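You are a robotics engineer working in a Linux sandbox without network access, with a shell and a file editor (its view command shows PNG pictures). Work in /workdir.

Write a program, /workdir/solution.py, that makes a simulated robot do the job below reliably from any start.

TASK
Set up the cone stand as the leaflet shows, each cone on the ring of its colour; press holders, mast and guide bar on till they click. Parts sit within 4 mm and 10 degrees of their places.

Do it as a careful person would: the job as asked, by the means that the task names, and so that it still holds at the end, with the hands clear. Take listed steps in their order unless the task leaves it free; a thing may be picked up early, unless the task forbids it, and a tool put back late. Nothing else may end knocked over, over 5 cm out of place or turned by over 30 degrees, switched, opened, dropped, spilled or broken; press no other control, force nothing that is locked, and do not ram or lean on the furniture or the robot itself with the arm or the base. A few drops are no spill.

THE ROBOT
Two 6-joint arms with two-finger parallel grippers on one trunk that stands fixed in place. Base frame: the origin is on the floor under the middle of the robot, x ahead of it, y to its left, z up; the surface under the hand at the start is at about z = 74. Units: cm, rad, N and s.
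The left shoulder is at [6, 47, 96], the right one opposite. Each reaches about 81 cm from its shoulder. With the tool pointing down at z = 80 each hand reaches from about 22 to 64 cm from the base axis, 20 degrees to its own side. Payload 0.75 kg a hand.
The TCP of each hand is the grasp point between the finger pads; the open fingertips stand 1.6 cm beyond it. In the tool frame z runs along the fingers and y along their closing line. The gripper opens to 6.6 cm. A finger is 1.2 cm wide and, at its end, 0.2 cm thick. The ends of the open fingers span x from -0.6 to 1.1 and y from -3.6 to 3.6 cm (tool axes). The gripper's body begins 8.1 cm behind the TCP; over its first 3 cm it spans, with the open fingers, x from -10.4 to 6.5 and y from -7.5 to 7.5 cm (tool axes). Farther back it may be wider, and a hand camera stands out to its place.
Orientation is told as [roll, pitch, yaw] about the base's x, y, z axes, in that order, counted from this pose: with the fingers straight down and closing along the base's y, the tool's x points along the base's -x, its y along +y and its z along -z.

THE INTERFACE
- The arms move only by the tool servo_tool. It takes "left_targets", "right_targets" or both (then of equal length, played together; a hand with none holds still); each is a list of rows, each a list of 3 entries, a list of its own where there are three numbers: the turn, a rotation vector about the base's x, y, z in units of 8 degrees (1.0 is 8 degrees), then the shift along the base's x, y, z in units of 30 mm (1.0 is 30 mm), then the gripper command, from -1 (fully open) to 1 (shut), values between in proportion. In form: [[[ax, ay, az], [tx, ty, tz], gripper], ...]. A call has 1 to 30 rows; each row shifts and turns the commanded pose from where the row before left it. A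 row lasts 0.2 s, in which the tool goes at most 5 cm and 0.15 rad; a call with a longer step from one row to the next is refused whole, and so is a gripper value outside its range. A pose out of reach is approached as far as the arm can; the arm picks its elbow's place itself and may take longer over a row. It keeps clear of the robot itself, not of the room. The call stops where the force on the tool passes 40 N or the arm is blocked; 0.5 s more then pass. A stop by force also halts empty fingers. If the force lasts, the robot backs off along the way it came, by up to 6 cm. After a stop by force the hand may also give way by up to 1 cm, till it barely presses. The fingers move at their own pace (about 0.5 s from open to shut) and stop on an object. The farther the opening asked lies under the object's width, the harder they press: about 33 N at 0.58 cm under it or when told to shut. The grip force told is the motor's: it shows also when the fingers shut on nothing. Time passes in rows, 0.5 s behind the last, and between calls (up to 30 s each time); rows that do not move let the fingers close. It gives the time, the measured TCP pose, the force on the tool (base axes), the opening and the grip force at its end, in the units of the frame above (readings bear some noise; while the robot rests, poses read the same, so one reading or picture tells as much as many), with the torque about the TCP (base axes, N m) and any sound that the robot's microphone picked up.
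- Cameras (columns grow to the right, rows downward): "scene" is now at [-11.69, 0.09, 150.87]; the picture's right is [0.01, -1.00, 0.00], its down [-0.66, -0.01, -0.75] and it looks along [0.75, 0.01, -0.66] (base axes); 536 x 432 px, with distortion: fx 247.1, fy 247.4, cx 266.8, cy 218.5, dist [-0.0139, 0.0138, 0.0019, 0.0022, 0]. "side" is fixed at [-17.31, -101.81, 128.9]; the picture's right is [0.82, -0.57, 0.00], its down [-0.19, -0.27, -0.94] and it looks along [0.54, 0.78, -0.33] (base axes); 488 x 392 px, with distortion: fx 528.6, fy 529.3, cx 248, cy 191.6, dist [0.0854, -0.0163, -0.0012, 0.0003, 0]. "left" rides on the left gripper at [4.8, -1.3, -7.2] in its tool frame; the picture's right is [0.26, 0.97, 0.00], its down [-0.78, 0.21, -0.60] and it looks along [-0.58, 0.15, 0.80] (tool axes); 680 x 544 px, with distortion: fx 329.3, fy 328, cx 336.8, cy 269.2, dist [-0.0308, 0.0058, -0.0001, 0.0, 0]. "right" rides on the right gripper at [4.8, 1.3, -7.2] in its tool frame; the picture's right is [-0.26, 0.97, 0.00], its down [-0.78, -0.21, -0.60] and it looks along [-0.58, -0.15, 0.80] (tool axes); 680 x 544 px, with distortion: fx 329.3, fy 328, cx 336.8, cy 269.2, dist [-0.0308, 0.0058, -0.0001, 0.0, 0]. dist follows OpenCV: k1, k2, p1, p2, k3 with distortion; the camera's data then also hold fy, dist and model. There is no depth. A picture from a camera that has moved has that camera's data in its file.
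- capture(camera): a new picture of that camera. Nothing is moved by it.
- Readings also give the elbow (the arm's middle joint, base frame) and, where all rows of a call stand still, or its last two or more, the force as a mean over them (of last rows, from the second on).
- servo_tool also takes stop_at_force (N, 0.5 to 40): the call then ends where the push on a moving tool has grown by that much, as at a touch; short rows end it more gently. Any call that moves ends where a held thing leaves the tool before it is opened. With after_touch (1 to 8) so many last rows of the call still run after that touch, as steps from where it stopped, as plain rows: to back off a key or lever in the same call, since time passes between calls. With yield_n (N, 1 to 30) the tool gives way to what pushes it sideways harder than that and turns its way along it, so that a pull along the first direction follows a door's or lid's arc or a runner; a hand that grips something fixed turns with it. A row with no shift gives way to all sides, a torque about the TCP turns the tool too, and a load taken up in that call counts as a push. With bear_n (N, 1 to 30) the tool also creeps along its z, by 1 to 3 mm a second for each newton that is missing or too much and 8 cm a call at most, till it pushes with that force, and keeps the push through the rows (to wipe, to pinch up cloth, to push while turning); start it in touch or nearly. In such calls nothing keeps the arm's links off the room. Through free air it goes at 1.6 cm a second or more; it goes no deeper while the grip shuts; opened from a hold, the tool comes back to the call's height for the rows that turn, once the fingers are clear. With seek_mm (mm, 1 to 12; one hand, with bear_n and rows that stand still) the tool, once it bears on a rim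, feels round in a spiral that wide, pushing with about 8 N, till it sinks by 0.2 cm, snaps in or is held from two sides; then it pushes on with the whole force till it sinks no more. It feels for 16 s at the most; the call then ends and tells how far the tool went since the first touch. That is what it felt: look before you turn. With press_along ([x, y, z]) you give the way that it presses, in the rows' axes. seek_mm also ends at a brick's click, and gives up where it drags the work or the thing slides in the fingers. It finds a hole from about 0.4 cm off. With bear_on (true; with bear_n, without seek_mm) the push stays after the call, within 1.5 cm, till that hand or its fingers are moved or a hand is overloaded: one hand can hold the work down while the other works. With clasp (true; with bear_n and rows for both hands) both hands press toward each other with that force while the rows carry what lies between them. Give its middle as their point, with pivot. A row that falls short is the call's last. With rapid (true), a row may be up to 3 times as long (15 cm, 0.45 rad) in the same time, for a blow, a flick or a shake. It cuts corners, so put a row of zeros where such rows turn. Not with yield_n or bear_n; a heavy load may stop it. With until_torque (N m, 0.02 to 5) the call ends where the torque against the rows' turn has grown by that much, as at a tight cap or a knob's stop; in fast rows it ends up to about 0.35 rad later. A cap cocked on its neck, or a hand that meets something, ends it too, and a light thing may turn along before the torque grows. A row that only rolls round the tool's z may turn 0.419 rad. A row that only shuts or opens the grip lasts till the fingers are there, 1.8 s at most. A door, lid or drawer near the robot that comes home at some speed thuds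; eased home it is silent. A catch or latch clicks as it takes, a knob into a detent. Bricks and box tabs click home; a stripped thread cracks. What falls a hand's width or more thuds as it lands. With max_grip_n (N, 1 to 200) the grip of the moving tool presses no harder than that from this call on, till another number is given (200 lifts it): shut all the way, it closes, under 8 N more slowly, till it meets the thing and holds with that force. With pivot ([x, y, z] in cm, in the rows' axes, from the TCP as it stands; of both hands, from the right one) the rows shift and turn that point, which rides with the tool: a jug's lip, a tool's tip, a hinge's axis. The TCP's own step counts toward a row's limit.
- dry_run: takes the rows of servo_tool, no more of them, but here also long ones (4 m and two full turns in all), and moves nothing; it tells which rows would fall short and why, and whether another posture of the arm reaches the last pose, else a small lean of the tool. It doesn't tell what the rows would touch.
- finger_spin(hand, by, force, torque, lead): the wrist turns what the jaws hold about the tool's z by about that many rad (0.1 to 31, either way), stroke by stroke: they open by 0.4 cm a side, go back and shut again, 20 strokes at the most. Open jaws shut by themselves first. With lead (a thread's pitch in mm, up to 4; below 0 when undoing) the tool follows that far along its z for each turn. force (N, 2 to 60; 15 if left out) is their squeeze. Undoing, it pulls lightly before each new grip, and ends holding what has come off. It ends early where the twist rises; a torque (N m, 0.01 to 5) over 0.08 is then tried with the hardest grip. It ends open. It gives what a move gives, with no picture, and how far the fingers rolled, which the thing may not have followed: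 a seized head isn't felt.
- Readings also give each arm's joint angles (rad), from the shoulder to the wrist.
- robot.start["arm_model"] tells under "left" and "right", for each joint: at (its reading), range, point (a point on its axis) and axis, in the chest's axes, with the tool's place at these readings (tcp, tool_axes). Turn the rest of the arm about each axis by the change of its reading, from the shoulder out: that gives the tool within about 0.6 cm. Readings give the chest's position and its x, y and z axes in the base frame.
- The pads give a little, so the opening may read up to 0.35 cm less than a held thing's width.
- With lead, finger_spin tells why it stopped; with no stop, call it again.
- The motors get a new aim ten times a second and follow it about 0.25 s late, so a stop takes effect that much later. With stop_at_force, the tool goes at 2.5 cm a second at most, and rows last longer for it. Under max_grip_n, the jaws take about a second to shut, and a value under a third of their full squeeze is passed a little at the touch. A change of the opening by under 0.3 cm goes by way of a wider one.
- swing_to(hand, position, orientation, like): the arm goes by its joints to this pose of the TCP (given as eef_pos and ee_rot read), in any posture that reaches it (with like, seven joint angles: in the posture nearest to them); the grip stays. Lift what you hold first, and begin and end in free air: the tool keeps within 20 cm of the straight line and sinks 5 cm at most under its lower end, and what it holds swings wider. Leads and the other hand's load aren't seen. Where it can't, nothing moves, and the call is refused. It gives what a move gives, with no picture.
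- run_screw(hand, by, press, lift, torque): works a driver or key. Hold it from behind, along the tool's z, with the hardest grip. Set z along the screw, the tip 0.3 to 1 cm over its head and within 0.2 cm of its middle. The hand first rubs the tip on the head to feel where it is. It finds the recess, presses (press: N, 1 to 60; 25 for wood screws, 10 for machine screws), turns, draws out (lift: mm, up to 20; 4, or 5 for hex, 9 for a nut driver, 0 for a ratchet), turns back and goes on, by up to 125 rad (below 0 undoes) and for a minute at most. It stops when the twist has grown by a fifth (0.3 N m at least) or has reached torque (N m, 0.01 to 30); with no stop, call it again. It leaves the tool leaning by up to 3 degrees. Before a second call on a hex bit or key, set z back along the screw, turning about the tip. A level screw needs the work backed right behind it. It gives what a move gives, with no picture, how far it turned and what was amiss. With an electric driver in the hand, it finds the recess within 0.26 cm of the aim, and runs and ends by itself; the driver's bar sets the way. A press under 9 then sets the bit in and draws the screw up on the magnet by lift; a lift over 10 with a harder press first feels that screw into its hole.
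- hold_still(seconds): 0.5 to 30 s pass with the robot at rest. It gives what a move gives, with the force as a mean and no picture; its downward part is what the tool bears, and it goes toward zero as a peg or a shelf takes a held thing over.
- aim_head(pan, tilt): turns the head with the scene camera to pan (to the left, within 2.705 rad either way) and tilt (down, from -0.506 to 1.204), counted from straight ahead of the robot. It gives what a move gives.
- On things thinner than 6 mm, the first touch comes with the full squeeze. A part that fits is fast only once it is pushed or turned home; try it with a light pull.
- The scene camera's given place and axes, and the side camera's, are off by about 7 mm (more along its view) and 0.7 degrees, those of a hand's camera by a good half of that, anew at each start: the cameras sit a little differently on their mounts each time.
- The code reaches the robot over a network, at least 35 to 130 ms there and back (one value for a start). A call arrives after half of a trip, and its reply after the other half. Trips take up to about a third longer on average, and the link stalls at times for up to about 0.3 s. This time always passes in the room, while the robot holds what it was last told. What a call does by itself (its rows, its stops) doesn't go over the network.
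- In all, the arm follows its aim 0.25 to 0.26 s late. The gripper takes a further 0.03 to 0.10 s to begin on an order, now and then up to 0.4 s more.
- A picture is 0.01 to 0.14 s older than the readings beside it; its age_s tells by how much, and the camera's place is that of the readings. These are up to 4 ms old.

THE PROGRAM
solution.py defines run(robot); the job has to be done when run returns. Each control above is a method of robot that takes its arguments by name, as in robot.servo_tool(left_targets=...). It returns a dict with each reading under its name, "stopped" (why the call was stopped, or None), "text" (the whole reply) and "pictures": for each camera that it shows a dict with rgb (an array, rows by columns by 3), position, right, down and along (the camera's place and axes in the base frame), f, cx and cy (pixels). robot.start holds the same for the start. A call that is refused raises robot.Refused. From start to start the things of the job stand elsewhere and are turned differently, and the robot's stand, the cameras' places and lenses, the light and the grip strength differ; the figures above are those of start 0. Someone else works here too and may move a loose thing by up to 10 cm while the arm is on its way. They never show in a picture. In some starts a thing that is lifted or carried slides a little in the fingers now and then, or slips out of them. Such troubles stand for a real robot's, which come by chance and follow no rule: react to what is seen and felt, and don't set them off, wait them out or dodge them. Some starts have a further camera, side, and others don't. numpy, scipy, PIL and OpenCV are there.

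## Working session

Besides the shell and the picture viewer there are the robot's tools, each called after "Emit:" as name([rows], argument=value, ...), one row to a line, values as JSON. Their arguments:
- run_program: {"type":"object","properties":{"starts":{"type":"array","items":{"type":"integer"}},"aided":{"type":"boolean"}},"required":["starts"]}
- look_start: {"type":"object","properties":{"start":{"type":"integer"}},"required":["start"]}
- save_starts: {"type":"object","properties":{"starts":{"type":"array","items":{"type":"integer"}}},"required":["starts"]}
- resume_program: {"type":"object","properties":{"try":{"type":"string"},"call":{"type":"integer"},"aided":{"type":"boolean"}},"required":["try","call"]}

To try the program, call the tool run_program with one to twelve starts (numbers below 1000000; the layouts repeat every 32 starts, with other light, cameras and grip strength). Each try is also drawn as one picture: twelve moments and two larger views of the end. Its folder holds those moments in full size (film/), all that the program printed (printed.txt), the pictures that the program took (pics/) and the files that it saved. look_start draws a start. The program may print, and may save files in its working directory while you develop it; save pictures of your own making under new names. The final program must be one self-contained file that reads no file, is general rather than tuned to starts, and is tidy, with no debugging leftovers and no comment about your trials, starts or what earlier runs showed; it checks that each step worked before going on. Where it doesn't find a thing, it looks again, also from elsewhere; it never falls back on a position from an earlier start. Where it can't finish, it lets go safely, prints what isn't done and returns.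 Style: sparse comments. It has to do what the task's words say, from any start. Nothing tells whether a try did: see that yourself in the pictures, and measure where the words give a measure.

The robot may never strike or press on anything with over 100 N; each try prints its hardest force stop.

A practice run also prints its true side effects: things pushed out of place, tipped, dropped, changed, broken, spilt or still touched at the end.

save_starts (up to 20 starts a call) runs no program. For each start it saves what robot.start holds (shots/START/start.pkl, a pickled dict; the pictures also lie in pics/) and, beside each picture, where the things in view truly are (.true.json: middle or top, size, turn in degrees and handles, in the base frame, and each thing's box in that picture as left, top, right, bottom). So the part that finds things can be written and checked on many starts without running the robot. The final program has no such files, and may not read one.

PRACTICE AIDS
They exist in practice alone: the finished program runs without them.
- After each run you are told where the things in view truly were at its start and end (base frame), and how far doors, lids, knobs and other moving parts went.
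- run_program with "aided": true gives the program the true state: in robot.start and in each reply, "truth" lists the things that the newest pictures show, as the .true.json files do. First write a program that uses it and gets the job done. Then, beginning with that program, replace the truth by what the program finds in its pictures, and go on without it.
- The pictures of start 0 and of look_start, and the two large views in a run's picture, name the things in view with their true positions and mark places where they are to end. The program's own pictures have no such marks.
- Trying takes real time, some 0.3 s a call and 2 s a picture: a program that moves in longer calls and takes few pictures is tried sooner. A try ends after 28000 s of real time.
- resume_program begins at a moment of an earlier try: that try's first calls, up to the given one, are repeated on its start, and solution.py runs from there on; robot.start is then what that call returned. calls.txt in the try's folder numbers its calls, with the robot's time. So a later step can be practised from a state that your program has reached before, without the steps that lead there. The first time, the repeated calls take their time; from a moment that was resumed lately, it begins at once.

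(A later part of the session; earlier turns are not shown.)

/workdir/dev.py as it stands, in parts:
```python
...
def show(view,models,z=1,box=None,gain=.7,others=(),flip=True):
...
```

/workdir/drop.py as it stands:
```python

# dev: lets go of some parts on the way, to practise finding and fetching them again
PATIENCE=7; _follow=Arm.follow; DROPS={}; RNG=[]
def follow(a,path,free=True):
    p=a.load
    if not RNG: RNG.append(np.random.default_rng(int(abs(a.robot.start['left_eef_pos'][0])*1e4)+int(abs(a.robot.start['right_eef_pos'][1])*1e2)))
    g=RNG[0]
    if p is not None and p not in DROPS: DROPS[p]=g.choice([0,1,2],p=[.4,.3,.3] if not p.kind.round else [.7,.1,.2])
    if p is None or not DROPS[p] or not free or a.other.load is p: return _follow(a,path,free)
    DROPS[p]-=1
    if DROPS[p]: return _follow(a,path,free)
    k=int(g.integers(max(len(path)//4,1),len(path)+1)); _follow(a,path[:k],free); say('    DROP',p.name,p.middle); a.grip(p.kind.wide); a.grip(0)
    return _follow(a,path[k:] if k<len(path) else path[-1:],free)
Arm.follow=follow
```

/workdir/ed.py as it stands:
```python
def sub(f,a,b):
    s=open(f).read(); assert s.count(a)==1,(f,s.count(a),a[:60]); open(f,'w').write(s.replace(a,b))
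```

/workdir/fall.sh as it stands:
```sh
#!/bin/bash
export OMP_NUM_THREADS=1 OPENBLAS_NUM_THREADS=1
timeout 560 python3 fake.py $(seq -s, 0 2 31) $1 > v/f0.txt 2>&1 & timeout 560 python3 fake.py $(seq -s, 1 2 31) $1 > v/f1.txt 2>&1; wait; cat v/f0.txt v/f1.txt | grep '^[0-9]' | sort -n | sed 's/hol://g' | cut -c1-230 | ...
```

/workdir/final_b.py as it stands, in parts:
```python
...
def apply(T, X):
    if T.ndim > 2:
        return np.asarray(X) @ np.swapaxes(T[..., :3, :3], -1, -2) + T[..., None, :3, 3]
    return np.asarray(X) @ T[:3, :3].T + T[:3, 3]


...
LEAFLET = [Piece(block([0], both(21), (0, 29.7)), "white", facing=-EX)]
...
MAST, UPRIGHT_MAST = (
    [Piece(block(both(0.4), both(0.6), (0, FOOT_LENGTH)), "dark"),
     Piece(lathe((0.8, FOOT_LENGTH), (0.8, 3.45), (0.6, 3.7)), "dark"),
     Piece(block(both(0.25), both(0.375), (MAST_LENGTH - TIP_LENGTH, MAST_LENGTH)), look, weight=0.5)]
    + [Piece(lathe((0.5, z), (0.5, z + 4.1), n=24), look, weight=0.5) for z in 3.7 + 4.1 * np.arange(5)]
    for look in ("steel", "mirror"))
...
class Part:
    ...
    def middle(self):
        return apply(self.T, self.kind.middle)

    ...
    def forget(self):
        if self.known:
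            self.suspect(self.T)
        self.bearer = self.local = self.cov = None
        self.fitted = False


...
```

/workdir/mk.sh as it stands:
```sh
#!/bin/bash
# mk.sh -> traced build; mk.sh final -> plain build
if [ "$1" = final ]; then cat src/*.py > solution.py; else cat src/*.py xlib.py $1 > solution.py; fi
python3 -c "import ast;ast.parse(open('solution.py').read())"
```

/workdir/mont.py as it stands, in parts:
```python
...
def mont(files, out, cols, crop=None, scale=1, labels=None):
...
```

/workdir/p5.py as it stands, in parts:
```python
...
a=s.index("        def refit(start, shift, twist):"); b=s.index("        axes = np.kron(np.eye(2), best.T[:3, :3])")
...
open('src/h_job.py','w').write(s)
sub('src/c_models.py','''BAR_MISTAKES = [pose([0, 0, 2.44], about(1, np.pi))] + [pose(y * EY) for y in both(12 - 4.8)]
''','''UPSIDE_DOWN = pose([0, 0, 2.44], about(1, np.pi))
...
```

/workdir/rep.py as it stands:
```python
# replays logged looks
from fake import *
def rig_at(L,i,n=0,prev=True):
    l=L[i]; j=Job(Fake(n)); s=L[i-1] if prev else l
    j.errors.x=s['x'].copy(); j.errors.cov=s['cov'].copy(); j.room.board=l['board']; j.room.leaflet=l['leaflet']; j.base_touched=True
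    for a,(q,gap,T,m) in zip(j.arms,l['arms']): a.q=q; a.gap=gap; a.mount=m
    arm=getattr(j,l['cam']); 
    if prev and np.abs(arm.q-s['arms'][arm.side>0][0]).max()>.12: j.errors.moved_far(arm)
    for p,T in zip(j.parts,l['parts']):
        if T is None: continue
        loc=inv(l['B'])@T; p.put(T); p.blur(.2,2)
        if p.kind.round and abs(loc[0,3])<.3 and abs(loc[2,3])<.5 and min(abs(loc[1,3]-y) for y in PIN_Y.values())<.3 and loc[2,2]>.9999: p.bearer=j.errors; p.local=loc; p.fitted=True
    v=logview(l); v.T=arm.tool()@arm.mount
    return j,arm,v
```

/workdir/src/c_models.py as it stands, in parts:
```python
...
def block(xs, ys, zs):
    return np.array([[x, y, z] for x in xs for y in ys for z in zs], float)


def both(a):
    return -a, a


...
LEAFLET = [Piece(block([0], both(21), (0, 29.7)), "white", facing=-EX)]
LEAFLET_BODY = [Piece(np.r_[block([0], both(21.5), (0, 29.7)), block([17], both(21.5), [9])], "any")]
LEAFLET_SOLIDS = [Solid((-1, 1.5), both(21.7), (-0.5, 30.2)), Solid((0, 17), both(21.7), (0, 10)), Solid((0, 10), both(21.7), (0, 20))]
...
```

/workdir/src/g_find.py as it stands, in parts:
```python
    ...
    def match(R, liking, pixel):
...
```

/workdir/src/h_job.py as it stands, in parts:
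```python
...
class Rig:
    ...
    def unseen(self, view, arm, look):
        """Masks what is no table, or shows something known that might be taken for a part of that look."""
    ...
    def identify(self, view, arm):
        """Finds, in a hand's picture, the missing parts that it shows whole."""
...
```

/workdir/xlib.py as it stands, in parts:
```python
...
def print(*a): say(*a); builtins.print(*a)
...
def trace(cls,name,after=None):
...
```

```bash
cd /workdir && ls runs/036_start157; grep -v "^    *slide\|^  *push\|^    *lower" runs/036_start157/trace.txt 2>/dev/null | head -90 | cut -c1-220
```

```text
calls.txt
film
film.png
log.pkl
moves.pkl
pics
printed.txt
solution.py
states.pkl
trace.txt
[2 t0 r416] find_base 
  look 0 scene
  look 1 left base True 0.73 2.7  0.2s
      new gre true [51.3, 34.8, 80.6] tilt 0/0 err [0.22 0.88 0.09]
  look 2 left base True 0.15 1.0  0.2s
  look 3 right base True 0.47 1.8 gre+0.73 0.3s
  look 4 right base True 0.21 0.2  0.2s
[16 t489 r454] search 
  look 5 scene
  look 6 right base True 0.2 0.5  0.2s
      new red true [47.8, -34.9, 76.4] tilt 96/96 err [ 0.78  0.39 -0.2 ]
  look 7 right base True 0.13 0.2  0.1s
      new blu true [63.3, -1.0, 79.3] tilt 71/73 err [0.27 0.51 0.04]
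      new mas true [42.5, 5.6, 76.6] tilt 90/90 err [ 23.81 -17.13  -1.69]
  look 8 right base True 0.12 0.3 blu+0.82 mas+0.81 1.2s
  look 9 right base True 0.05 0.1  0.2s
  look 10 right base None 0.0 0.0 red+0.81 mas+0.68 1.6s
      new yel true [70.7, -21.8, 76.3] tilt 96/96 err [ 0.39  0.48 -0.13]
    choose_grip the red cone: 5.26 right pinch [0.  0.  8.3] z [ 0.82  0.   -0.57] toolz [ 0.05  0.65 -0.76]
[30 t525 r497] take right the red cone
  look 11 right base None 0.0 0.0 red+0.87 0.2s
        red true [47.8, -34.9, 76.4] tilt 96/95 err [ 0.41  0.37 -0.01]
  look 12 right base None 0.0 0.0 red+0.82 0.3s
        red true [47.8, -34.9, 80.6] tilt 96/95 err [0.45 0.37 0.09] base [52.9, 5.4] -90.0 err [0.28 0.53]
[37 t541 r513] insert right the red cone
  look 13 right base None 0.0 0.0 red+0.71 0.4s
        red true [52.7, 0.6, 89.0] tilt 0/0 err [0.37 0.46 0.09] base [52.9, 5.4] -90.0 err [0.28 0.53]
  look 14 left base True 0.19 0.4 red+0.87 blu+0.86 0.5s
        red true [52.7, 0.6, 89.1] tilt 0/0 err [0.47 0.52 0.01] base [52.9, 5.4] -90.0 err [0.34 0.57]
  look 15 left base True 0.01 0.0 red+0.82 0.4s
        red true [52.8, 0.8, 86.2] tilt 1/1 err [ 0.43  0.44 -0.02] base [52.9, 5.4] -90.0 err [0.31 0.58]
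    press right the red cone left: F [-1.7, -0.3, -1.6] gap 4.1 off [-0.05 -0.1  -0.02] true [52.8, 0.6, 83.1] tilt 0/0 err [ 0.36  0.51 -0.04] base [52.9, 5.4] -90.0 err [0.31 0.58]
[51 t574 r553] inspect the red cone right
  look 16 right base True 0.05 0.1 red+0.82 blu+0.71 0.5s
        red true [52.8, 0.6, 83.1] tilt 0/1 err [0.33 0.49 0.06] base [52.9, 5.4] -90.0 err [0.4  0.59]
    choose_grip the green cone: 5.35 left pinch [-0.   0.   8.3] z [-0.29 -0.5  -0.82] toolz [-0.31 -0.47 -0.83]
[53 t581 r560] take left the green cone
  look 17 left base True 0.05 0.1 gre+0.87 0.2s
        gre true [51.3, 34.8, 80.6] tilt 0/0 err [0.28 0.54 0.04] base [52.9, 5.4] -90.0 err [0.42 0.59]
  look 18 left base True 0.05 0.2 gre+0.72 0.4s
        gre true [51.1, 34.8, 84.6] tilt 0/0 err [0.31 0.6  0.02] base [52.9, 5.4] -90.0 err [0.45 0.57]
[60 t596 r578] insert left the green cone
  look 19 left base True 0.07 0.2 gre+0.79 0.4s
        gre true [53.0, 10.2, 88.7] tilt 0/0 err [0.36 0.52 0.05] base [52.9, 5.4] -90.0 err [0.39 0.52]
  look 20 left base True 0.04 0.1 gre+0.85 0.3s
        gre true [52.9, 10.2, 86.2] tilt 1/1 err [0.37 0.5  0.02] base [52.9, 5.4] -90.0 err [0.38 0.51]
    press left the green cone left: F [-1.7, 1.1, -1.7] gap 4.2 off [ 0.04  0.06 -0.03] true [53.0, 10.2, 83.1] tilt 0/0 err [ 0.33  0.58 -0.05] base [52.9, 5.4] -90.0 err [0.38 0.51]
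[70 t617 r604] inspect the green cone left
  look 21 left base True 0.02 0.1 gre+0.79 blu+0.88 0.4s
        gre true [53.0, 10.3, 83.1] tilt 0/0 err [0.35 0.51 0.02] base [52.9, 5.4] -90.0 err [0.36 0.57]
    choose_grip the yellow cone: 1.63 right pinch [0.  0.  3.5] z [0.73 0.2  0.66] toolz [ 0.58  0.2  -0.79]
[72 t623 r611] take right the yellow cone
  look 22 right base None 0.0 0.0 yel+0.89 mas+0.48 1.0s
        yel true [70.7, -21.8, 76.3] tilt 96/96 err [0.34 0.44 0.1 ] base [52.9, 5.4] -90.0 err [0.36 0.57]
  look 23 right base None 0.0 0.0 yel+0.73 mas-0.00 1.9s
        yel true [70.4, -21.8, 80.7] tilt 98/98 err [0.42 0.49 0.07] base [52.9, 5.4] -90.0 err [0.36 0.57]
[79 t638 r628] hand_over right the yellow cone
  look 24 right base True 0.04 0.1 yel+0.89 mas+0.97 1.1s
        yel true [45.0, 5.4, 91.2] tilt 106/106 err [0.34 0.49 0.02] base [52.9, 5.4] -90.0 err [0.34 0.56]
[81 t647 r642] take left the yellow cone
  look 25 left base True 0.02 0.4 yel+0.83 blu+0.87 0.5s
        yel true [45.0, 5.4, 91.2] tilt 106/107 err [0.33 0.55 0.06] base [52.9, 5.4] -90.0 err [0.4 0.6]
  look 26 left base True 0.04 0.1 yel+0.93 blu+0.84 0.5s
        yel true [45.0, 5.4, 91.2] tilt 106/106 err [ 0.3   0.53 -0.  ] base [52.9, 5.4] -90.0 err [0.41 0.6 ]
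[89 t664 r665] insert left the yellow cone
  look 27 left base None 0.0 0.0 yel+0.67 blu+0.88 1.1s
        yel true [52.9, 17.5, 88.5] tilt 2/1 err [0.39 0.49 0.23] base [52.9, 5.4] -90.0 err [0.41 0.6 ]
  look 28 right base True 0.04 0.1 yel+0.78 blu+0.77 0.8s
        yel true [53.0, 17.5, 88.6] tilt 2/2 err [0.45 0.54 0.04] base [52.9, 5.4] -90.0 err [0.43 0.6 ]
  look 29 right base True 0.02 0.0 yel+0.75 blu+0.77 0.5s
        yel true [52.8, 17.6, 86.2] tilt 1/2 err [ 0.44  0.51 -0.05] base [52.9, 5.4] -90.0 err [0.42 0.6 ]
    press left the yellow cone right: F [0.1, 0.0, -0.1] gap 4.08 off [0.1  0.05 0.01] true [53.1, 17.5, 83.1] tilt 0/0 err [ 0.36  0.56 -0.01] base [52.9, 5.4] -90.0 err [0.42 0.6 ]
[104 t705 r714] inspect the yellow cone left
  look 30 left base None 0.0 0.0 yel+0.69 blu+0.82 0.6s
        yel true [53.1, 17.5, 83.1] tilt 0/0 err [0.37 0.6  0.03] base [52.9, 5.4] -90.0 err [0.42 0.6 ]
    choose_grip the blue cone: 0.54 right pinch [0.  0.  6.5] z [0.7  0.7  0.17] toolz [ 0.52  0.61 -0.6 ]
[106 t711 r721] take right the blue cone
  look 31 right base None 0.0 0.0 blu+0.85 mas+0.60 1.7s
        blu true [63.3, -1.0, 79.3] tilt 71/71 err [0.43 0.51 0.06] base [52.9, 5.4] -90.0 err [0.42 0.6 ]
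  look 32 right base None 0.0 0.0 blu+0.99 mas LOST0.48 1.2s
        blu true [63.2, -1.0, 83.3] tilt 70/71 err [ 0.48  0.53 -0.02] base [52.9, 5.4] -90.0 err [0.42 0.6 ]
[115 t739 r751] hand_over right the blue cone
  look 33 right base True 0.02 0.1 blu+0.85 0.3s
        blu true [34.6, -7.7, 91.3] tilt 82/83 err [0.6  0.64 0.05] base [52.9, 5.4] -90.0 err [0.4 0.6]
[117 t747 r760] take left the blue cone
  look 34 left base True 0.11 0.1 blu+0.96 0.3s
        blu true [34.6, -7.8, 91.3] tilt 82/82 err [0.41 0.55 0.03] base [52.9, 5.4] -90.0 err [0.36 0.54]
  look 35 left base True 0.01 0.0 blu+0.88 0.6s
        blu true [34.6, -7.8, 91.2] tilt 82/82 err [0.39 0.54 0.05] base [52.9, 5.4] -90.0 err [0.38 0.53]
[125 t763 r780] insert left the blue cone
```

View /workdir/runs/036_start157/film.png

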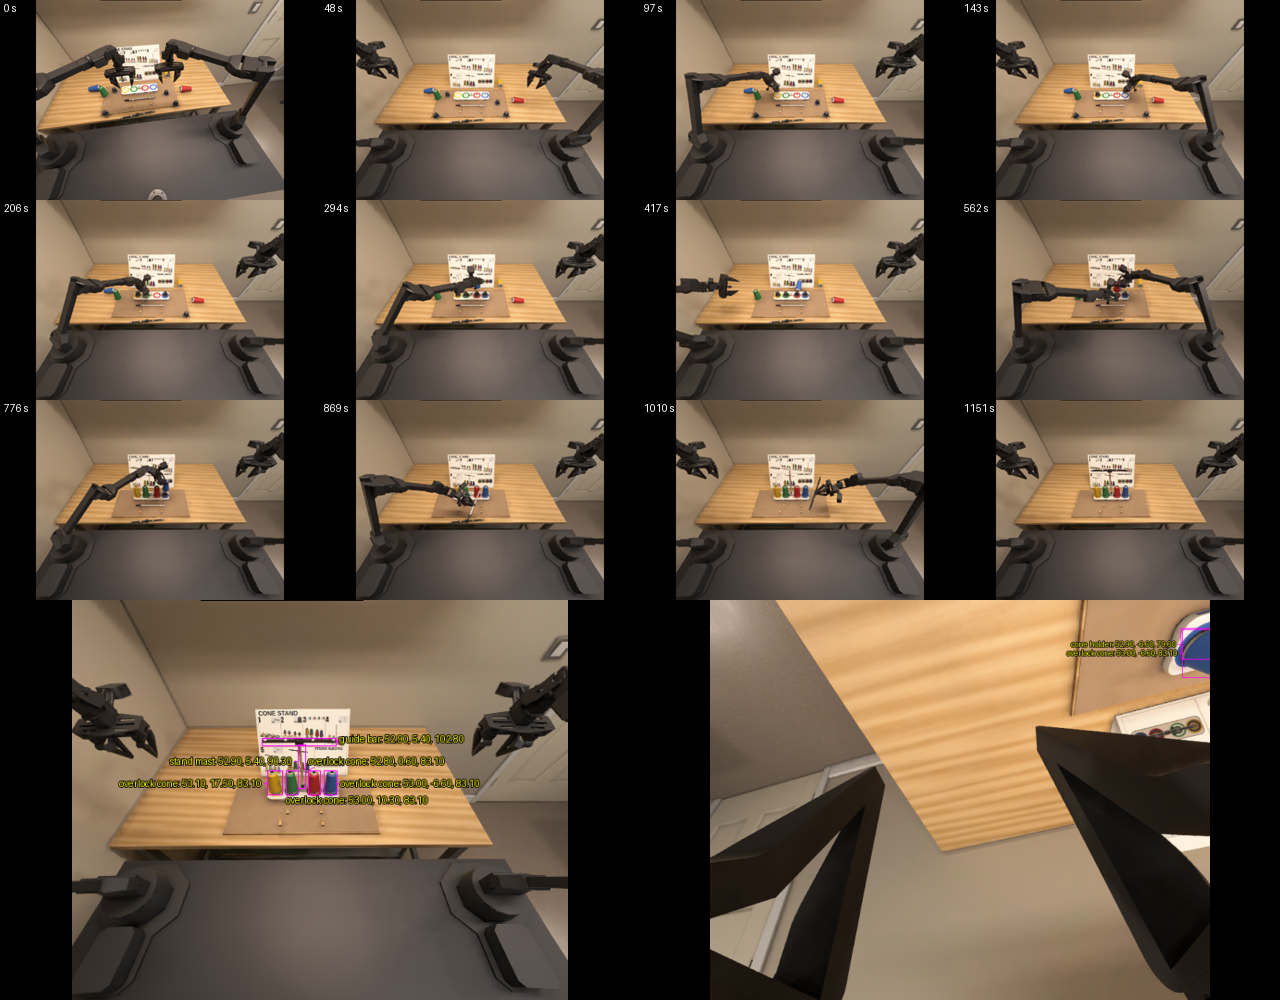

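```bash
cd /workdir && cat > r36.py <<'E'
from rep import *
L=log('036_start157'); ims=[]
for i in (7,8,10):
    j,arm,v=rig_at(L,i,0,False)
    print(i,'leaflet',j.room.leaflet[:3,3],np.degrees(Rotation.from_matrix(j.room.leaflet[:3,:3]).as_euler('xyz')),[ (t['name'],t['centre'],t['yaw']) for t in L[i]['truth'] if 'leaf' in t['name'] or 'card' in t['name']])
    T=L[8]['parts'][8]
    j.mast.forget(); u=j.unseen(v,arm,'steel')
    im=show(v,[(MAST,T),(LEAFLET,j.room.leaflet)],1.0); im[u[::-1,::-1]>0]//=2; ims.append(im)
print([t['name'] for t in L[5]['truth']])
mont(ims,'v/a.png',3)
E
python3 r36.py 2>&1 | tail -8 | cut -c1-400; grep -v "^    *slide\|^  *push\|^    *lower" runs/036_start157/trace.txt | sed -n 90,200p | grep -v "^        " | cut -c1-170
```

```text
7 leaflet [66.93  5.61 74.01] [-0.01 27.35  1.66] [('cone stand leaflet', [75.1, 5.5, 87.3], -90.0)]
8 leaflet [66.89  5.59 74.01] [-0.01 27.35  1.58] [('cone stand leaflet', [75.1, 5.5, 87.3], -90.0)]
10 leaflet [66.87  5.58 74.01] [-0.01 27.35  1.55] [('cone stand leaflet', [75.1, 5.5, 87.3], -90.0)]
['overlock cone', 'overlock cone', 'overlock cone', 'overlock cone', 'cone holder', 'cone holder', 'cone holder', 'cone holder', 'stand mast', 'guide bar']
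[125 t763 r780] insert left the blue cone
  look 36 left base None 0.0 0.0 blu+0.76 0.8s
  look 37 right base True 0.03 0.0 blu+0.79 0.5s
  look 38 right base True 0.0 0.0 blu+0.86 0.4s
    press left the blue cone right: F [4.0, -2.6, -1.8] gap 4.14 off [ 0.19 -0.04  0.07] true [52.9, -6.6, 83.2] tilt 0/0 err [ 0.49  0.59 -0.05] base [52.9, 5.4] -90.0 e
[142 t806 r830] inspect the blue cone left
  look 39 left base True 0.05 0.0 blu+0.99 0.3s
[143 t806 r832] search 
  look 40 scene
  look 41 right base True 0.03 0.0  0.2s
  look 42 right base None 0.0 0.0  0.0s
  look 43 right base True 0.08 0.1  0.3s
      new mas true [42.5, 5.6, 76.6] tilt 90/90 err [ 0.12  0.91 -0.64]
    choose_grip the mast: 1.20 left pinch [ 0.   0.5 11.5] z [-0. -1. -0.] toolz [-0.  0. -1.]
[155 t848 r874] take left the mast
  look 44 left base True 0.09 0.1 mas+0.86 1.0s
  look 45 left base True 0.03 0.0 mas+0.96 0.3s
[162 t863 r891] hand_over left the mast
  look 46 left base None 0.0 0.0 mas+0.81 0.1s
[164 t869 r899] take right the mast
  look 47 right base True 0.06 0.1 mas+0.80 0.3s
  look 48 right base None 0.0 0.0 mas+0.81 0.1s
[172 t883 r917] insert right the mast
  look 49 right base None 0.0 0.0 mas+0.84 0.2s
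  look 50 left base True 0.12 0.1 mas+0.99 0.3s
  look 51 left base True 0.09 0.1 mas+0.94 0.3s
  look 52 left base True 0.02 0.0 mas+1.00 0.3s
  look 53 left base True 0.01 0.0 mas+0.98 0.7s
    >> heard snap stopped None
    press right the mast left: F [5.0, 4.2, 6.2] gap 0.85 off [-0.29  0.13  0.09] true [52.6, 5.4, 90.3] tilt 2/1 err [0.44 0.55 0.09] base [52.9, 5.4] -90.0 err [0.39 0.
[196 t942 r1001] search 
  look 54 scene
  look 55 right base True 0.01 0.1  0.4s
  look 56 right base True 0.02 0.1  0.2s
  look 57 right base None 0.0 0.0  0.0s
      new gui true [28.9, 8.2, 74.8] tilt 180/178 err [0.4  0.63 0.14]
    choose_grip the guide bar: 0.99 right pinch [0.   0.   0.45] z [0.   0.5  0.87] toolz [-0.07  0.5  -0.86]
[208 t979 r1034] take right the guide bar
  look 58 right base None 0.0 0.0 gui+0.91 0.3s
  look 59 right base None 0.0 0.0 gui+0.74 2.2s
[215 t994 r1053] hand_over right the guide bar
  look 60 right base None 0.0 0.0 gui+0.64 5.1s
[219 t1011 r1081] take left the guide bar
  look 61 left base True 0.06 0.1 gui+0.95 1.4s
  look 62 left base True 0.03 0.0 gui+0.78 0.5s
[228 t1037 r1114] insert left the guide bar
  look 63 left base None 0.0 0.0 gui+0.86 0.4s
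  look 64 right base True 0.13 0.1 gui+0.95 0.2s
  look 65 right base True 0.06 0.1 gui+0.89 1.6s
  look 66 right base True 0.01 0.1 gui+0.90 1.5s
  look 67 right base True 0.03 0.1 gui+0.86 0.6s
    >> heard snap stopped None
    press left the guide bar right: F [-1.9, 1.0, 7.0] gap 0.73 off [ 0.09 -0.02 -0.07] true [53.1, 5.4, 102.8] tilt 1/0 err [ 0.41  0.43 -0.12] base [52.9, 5.4] -90.0 er
[253 t1095 r1195] review 
  look 68 scene
[258 t1112 r1209] inspect the yellow cone
  look 69 left base True 0.04 0.0 yel+0.71 0.4s
[260 t1119 r1216] inspect the green cone
  look 70 left base True 0.06 0.0 gre+0.81 0.2s
[262 t1123 r1221] inspect the red cone
  look 71 left base True 0.04 0.0 red+0.77 0.5s
[264 t1127 r1226] inspect the blue cone
  look 72 right base True 0.08 0.1 blu+0.74 0.6s
[271 t1151 r1246] finish 
The cone stand is set up.
sim 1151 real 1247 cpu 80 looks 73 fmax 9
```

View /workdir/v/a.png

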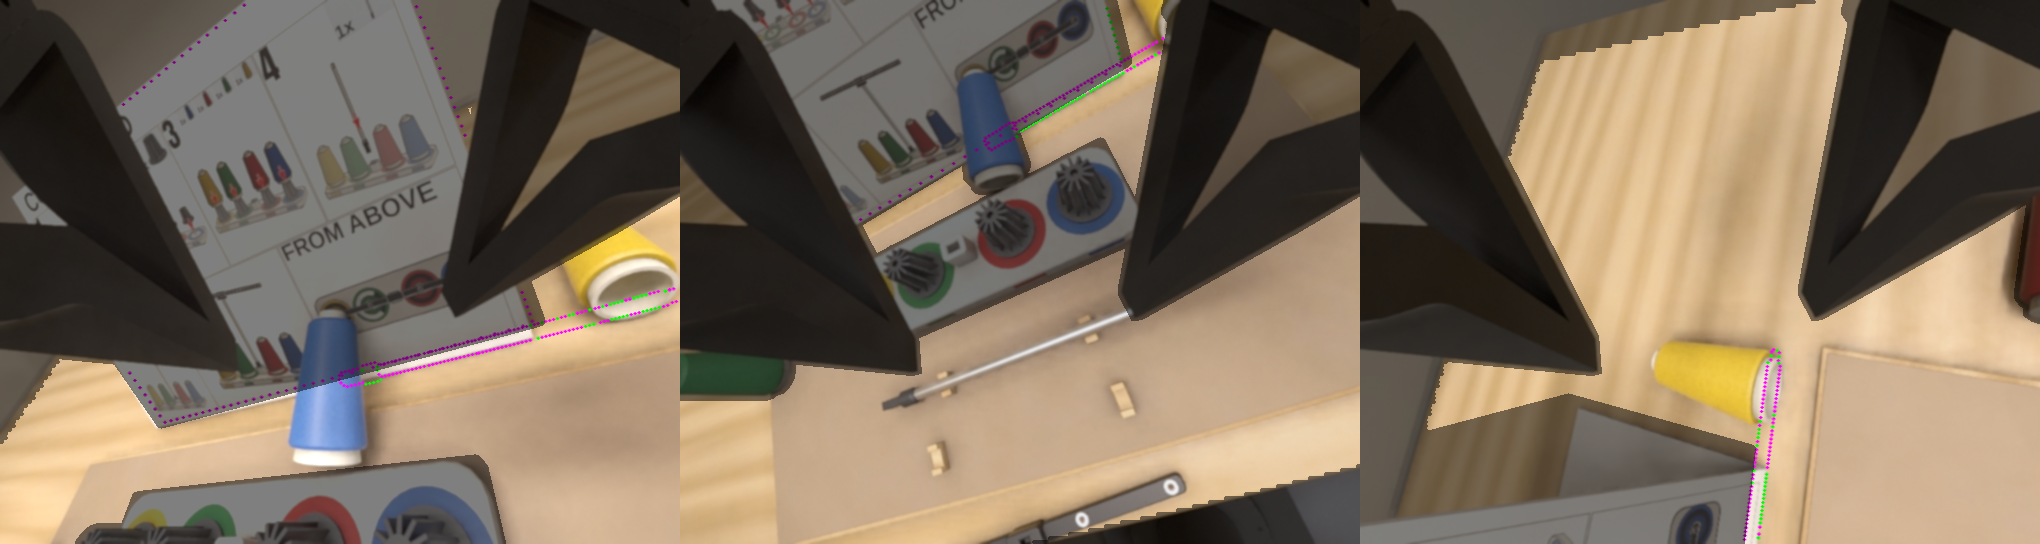

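```bash
cd /workdir && python3 - <<'E'
import glob,re,numpy as np
from collections import Counter
C=Counter()
for f in sorted(glob.glob('runs/0[23]*/trace.txt')):
    if int(f.split('/')[1][:3])<24: continue
    for l in open(f):
        m=re.match(r'\s+new (\w+) true (\[.*?\]) tilt (\d+)/(\d+) err \[(.*?)\]',l)
        if m:
            e=np.array(m[5].split(),float); bad=np.linalg.norm(e)>4; C[m[1],bad]+=1
            if bad: print(f.split('/')[1],l.strip()[:120], 'at',(np.array(eval(m[2]))+e).round(0))
print(sorted(C.items()))
E
cat src/e_space.py
```

```text
025_start11 new hol true [47.2, 24.4, 77.4] tilt 0/22 err [ 9.89  7.02 -0.45] at [57. 31. 77.]
028_start64 new mas true [52.2, 1.0, 76.0] tilt 91/88 err [ 26.56 -20.03   0.04] at [ 79. -19.  76.]
029_start20 new mas true [42.6, 0.6, 76.0] tilt 91/92 err [-18.71 -31.47  -1.33] at [ 24. -31.  75.]
036_start157 new mas true [42.5, 5.6, 76.6] tilt 90/90 err [ 23.81 -17.13  -1.69] at [ 66. -12.  75.]
[(('blu', np.False_), 83), (('gre', np.False_), 73), (('gui', np.False_), 87), (('hol', np.False_), 321), (('hol', np.True_), 1), (('mas', np.False_), 92), (('mas', np.True_), 3), (('red', np.False_), 81), (('yel', np.False_), 73)]


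# ---------------------------------------------------------------- free space

FAR = 3.0
TABLE = [Solid(both(300), both(300), (0, TABLE_Z))]
TRUNK = [Solid((-80, 18.5), both(70), (60, 83.5))] + [frustum(11, 8, 83, 97, y, 6) for y in both(47)]
WALL = [Solid(both(200), (69, 200), both(200))]
UNKNOWN = ([Solid(both(300), both(300), (0, BOARD_Z + 11))], pose())


def distances(bodies, P, reach):
    """Distance from each point to the nearest body (solids, pose), where that is under reach."""
    flat, reach = P.reshape(-1, 3), np.broadcast_to(reach, P.shape[:-1]).ravel()
    out = reach.astype(float)
    low, high = flat.min(0) - reach.max(), flat.max(0) + reach.max()
    for solids, T in bodies:
        middles, halves = apply(T, [s.middle for s in solids]), np.array([s.half for s in solids]) @ np.abs(T[:3, :3]).T
        least, most = (middles - halves).min(0) - 0.5, (middles + halves).max(0) + 0.5
        if (least > high).any() or (most < low).any():
            continue
        near = np.flatnonzero(flat[:, 2] - reach < most[2])
        near = near[(np.maximum(least - flat[near], flat[near] - most).max(1) < reach[near])]
        if len(near):
            local = apply(inv(T), flat[near])
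            out[near] = np.minimum(out[near], np.min([s.distance(local) for s in solids], 0))
    return out.reshape(P.shape[:-1])


def apart(A, radii, B, others):
    """Least gap between each set of balls in A (sets, balls, 3) and the balls B."""
    flat = A.reshape(-1, 3)
    gaps = [(cdist(some, B) - others).min(1) for some in np.array_split(flat, len(flat) // 4000 + 1)]
    return (np.concatenate(gaps).reshape(A.shape[:-1]) - radii).min(-1)


def stretch(a, b, step):
    return np.linspace(a, b, int(np.abs(b - a).max() / step) + 2)


class Room:
    """What stands where, and ways through it."""

    def __init__(self, errors, parts):
        self.errors, self.parts = errors, parts
        self.board = self.leaflet = None
        self.unsure = True
        self.random = np.random.default_rng(0)

    def obstacles(self, without=()):
        """What stands on the table and the board."""
        if self.board is None:
            return [([Solid((55, 150), both(60), (0, 101))], pose())]
        fixed = [(RESTS, self.board), (LEAFLET_SOLIDS, self.leaflet), (BASE_SOLIDS, self.errors.frame())]
        return fixed + [(p.kind.solids, p.T) for p in self.parts if p.known and p not in without]

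    def bodies(self, without=(), wary=False):
        """Everything solid; if wary, also the space in which a missing part may be."""
        furniture = [] if self.board is None else [([BOARD_SOLID], self.board), (WALL, self.board)]
        return [(TABLE, pose()), (TRUNK, pose())] + furniture + self.obstacles(without) + [UNKNOWN] * bool(wary and self.unsure)

    def ground(self, P):
        """Height of the table, the board or the base under points."""
        over = lambda T, solid: (np.abs(apply(inv(T), P)[..., :2]) < solid.half[:2]).all(-1)
        return np.select([over(self.errors.frame(), BASE_SOLIDS[0]), over(self.board, BOARD_SOLID)], [BASE_Z, BOARD_Z], TABLE_Z)

    def clearance(self, arm, q, gap, bodies, grip=None, shell=None, other=None):
        """Room (cm, FAR at most) round the arm at each row of q; other is the other arm's balls."""
        P, radii = arm.balls(q, gap, grip, shell)
        room = (distances(bodies, P, radii + FAR) - radii).min(1)
        return room if other is None else np.minimum(room, apart(P, radii, *other))

    def standing(self, arm, q=None):
        P, radii = arm.balls((arm.q if q is None else q)[None], arm.gap)
        return P[0], radii

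    def route(self, arm, goal, margin):
        """Joint waypoints to goal that keep the margin, except where the two ends have less."""
        load, other, ends = arm.load, self.standing(arm.other), np.array([arm.q, goal])
        grip, shell = (inv(load.local), load.kind.shell) if load else (None, None)
        bodies = self.bodies([load], self.clearance(arm, ends, arm.span, [UNKNOWN], grip, shell).min() > 0)
        room = lambda q: self.clearance(arm, q, arm.span, bodies, grip, shell, other)
        marks = lambda q: arm.balls(q, arm.gap, grip, shell)[0][:, ::6]
        end_room, end_marks = room(ends), marks(ends)

        def free(q):
            away = np.linalg.norm(marks(q)[:, None] - end_marks, axis=-1).min(-1)
            return room(q) >= np.minimum((end_room - 0.3 + 0.2 * away).min(1), margin)

        exits = arm.solve(np.concatenate([shifted(backed(arm.tool(ends), d * back), d * np.array(way)) for d in (4, 9, 15)
                                          for back, way in ((1, (0, 0, 0)), (0, EZ), (0.7, 0.7 * EZ), (0, (-0.8, 0, 0.6)))]))
        nodes, blocked, open_ways = ends, [], set()
        for width in (0, 0.15, 0.3, 0.5, 0.8):
            if width:
                share = self.random.uniform(-0.1, 1.1, (160, 1)).clip(0, 1)
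                q = ends[0] + share * (ends[1] - ends[0]) + width * self.random.normal(size=(160, 6)) * [0.6, 1, 1, 1, 1, 1]
                q = np.r_[exits, q] if len(nodes) == 2 else q
                q = q[(arm.ease(q) > 0) & (q[:, 2] > LOWEST[2] + 0.1 * margin)]
                nodes = np.r_[nodes, q[free(q)][:55]] if len(q) else nodes
            spots = np.c_[marks(nodes).reshape(len(nodes), -1) / 3, 6 * nodes]
            cost = np.linalg.norm(spots[:, None] - spots, axis=-1) + 3
            for _ in range(60):
                for a, b in blocked:
                    cost[a, b] = cost[b, a] = np.inf
                before = dijkstra(cost, indices=1, return_predecessors=True)[1]
                if before[0] < 0:
                    break
                chain = [0]
                while chain[-1] != 1:
                    chain.append(before[chain[-1]])
                for a, b in zip(chain, chain[1:]):
                    if (a, b) not in open_ways and not free(stretch(nodes[a], nodes[b], 0.025)).all():
                        blocked.append((a, b))
                        break
                    open_ways.add((a, b))
                else:
                    return nodes[chain]
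        return None
```

```bash
cd /workdir && python3 - <<'E'
from ed import sub
sub('src/c_models.py','np.r_[block([0], both(21.5), (0, 29.7)), block([17], both(21.5), [9])]','np.r_[block([-1], both(22), (-0.5, 29.7)), block([17], both(22), [9])]')
E
cat > r36b.py <<'E'
from rep import *
for run in ('036_start157','028_start64','029_start20'):
    L=log(run)
    for i,l in enumerate(L):
        if l['tool'] is None or i+1>=len(L) or l['parts'][8] is not None or L[i+1]['parts'][8] is None: continue
        j,arm,v=rig_at(L,i,0,False); j.identify(v,arm)
        print(run,i,'was',apply(L[i+1]['parts'][8],[0,0,12.6]).round(0),'now',j.mast.known and j.mast.middle.round(0),[p.name for p,T in zip(j.parts,l['parts']) if T is None and p.known])
E
python3 r36b.py 2>&1 | tail -12 | cut -c1-200; timeout 200 python3 r157.py 2>&1 | tail -9 | cut -c1-200; timeout 300 python3 rp8.py 029,030 3 2>&1 | tail -6 | cut -c1-200
```

```text
036_start157 7 was [ 66. -12.  75.] now False ['the blue cone']
036_start157 43 was [43.  6. 76.] now [43.  7. 76.] ['the mast']
028_start64 1 was [47.  1. 76.] now [47.  1. 76.] ['a holder', 'the mast']
028_start64 57 was [ 79. -19.  76.] now [52.  1. 76.] ['the mast']
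029_start20 1 was [38.  1. 76.] now [37.  1. 76.] ['a holder', 'the green cone', 'the mast']
029_start20 12 was [41.  1. 76.] now [40.  1. 76.] ['the mast']
029_start20 26 was [43.  1. 76.] now [43.  1. 76.] ['the mast']
029_start20 29 was [41.  1. 76.] now [41.  1. 76.] ['the mast']
clues [array([68.55, 17.17, 77.3 ]), array([ 72.81, -21.23,  77.3 ]), array([30.37, 31.64, 77.3 ]), array([ 30.73, -21.79,  77.3 ])]
163 True (array([66.88, 18.25, 79.55]), array([0.5 , 0.45, 0.74])) True
   grip (np.float64(2.0), 'left', array([0. , 0. , 3.5]), array([ 0.37, -0.21, -0.9 ]))
168 True (array([66.59, 17.02, 79.7 ]), array([0.57, 0.45, 0.69])) True
   grip (np.float64(3.7), 'left', array([0., 0., 5.]), array([ 0.5 , -0.35, -0.79]))
202 True (array([66.28, 17.26, 79.87]), array([0.54, 0.48, 0.7 ])) True
   grip (np.float64(4.2), 'left', array([0. , 0. , 6.5]), array([ 0.53, -0.37, -0.77]))
158 True False True
200 True False False
174 looks 218s
('holder', 'lying', 'ok') 20
('holder', 'up', 'ok') 79
('holder', 'up', 'wrong') 1
('overlock', 'lying', 'ok') 17
('overlock', 'up', 'ok') 86
```

```bash
cd /workdir && cp -r src src_old12 && ./fall.sh 0 | cut -c1-22 | grep -c OK; ./mk.sh drop.py; md5sum solution.py
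```

```text
32
900e09be7e40ad219bf85ad35e0ad36e  solution.py
```

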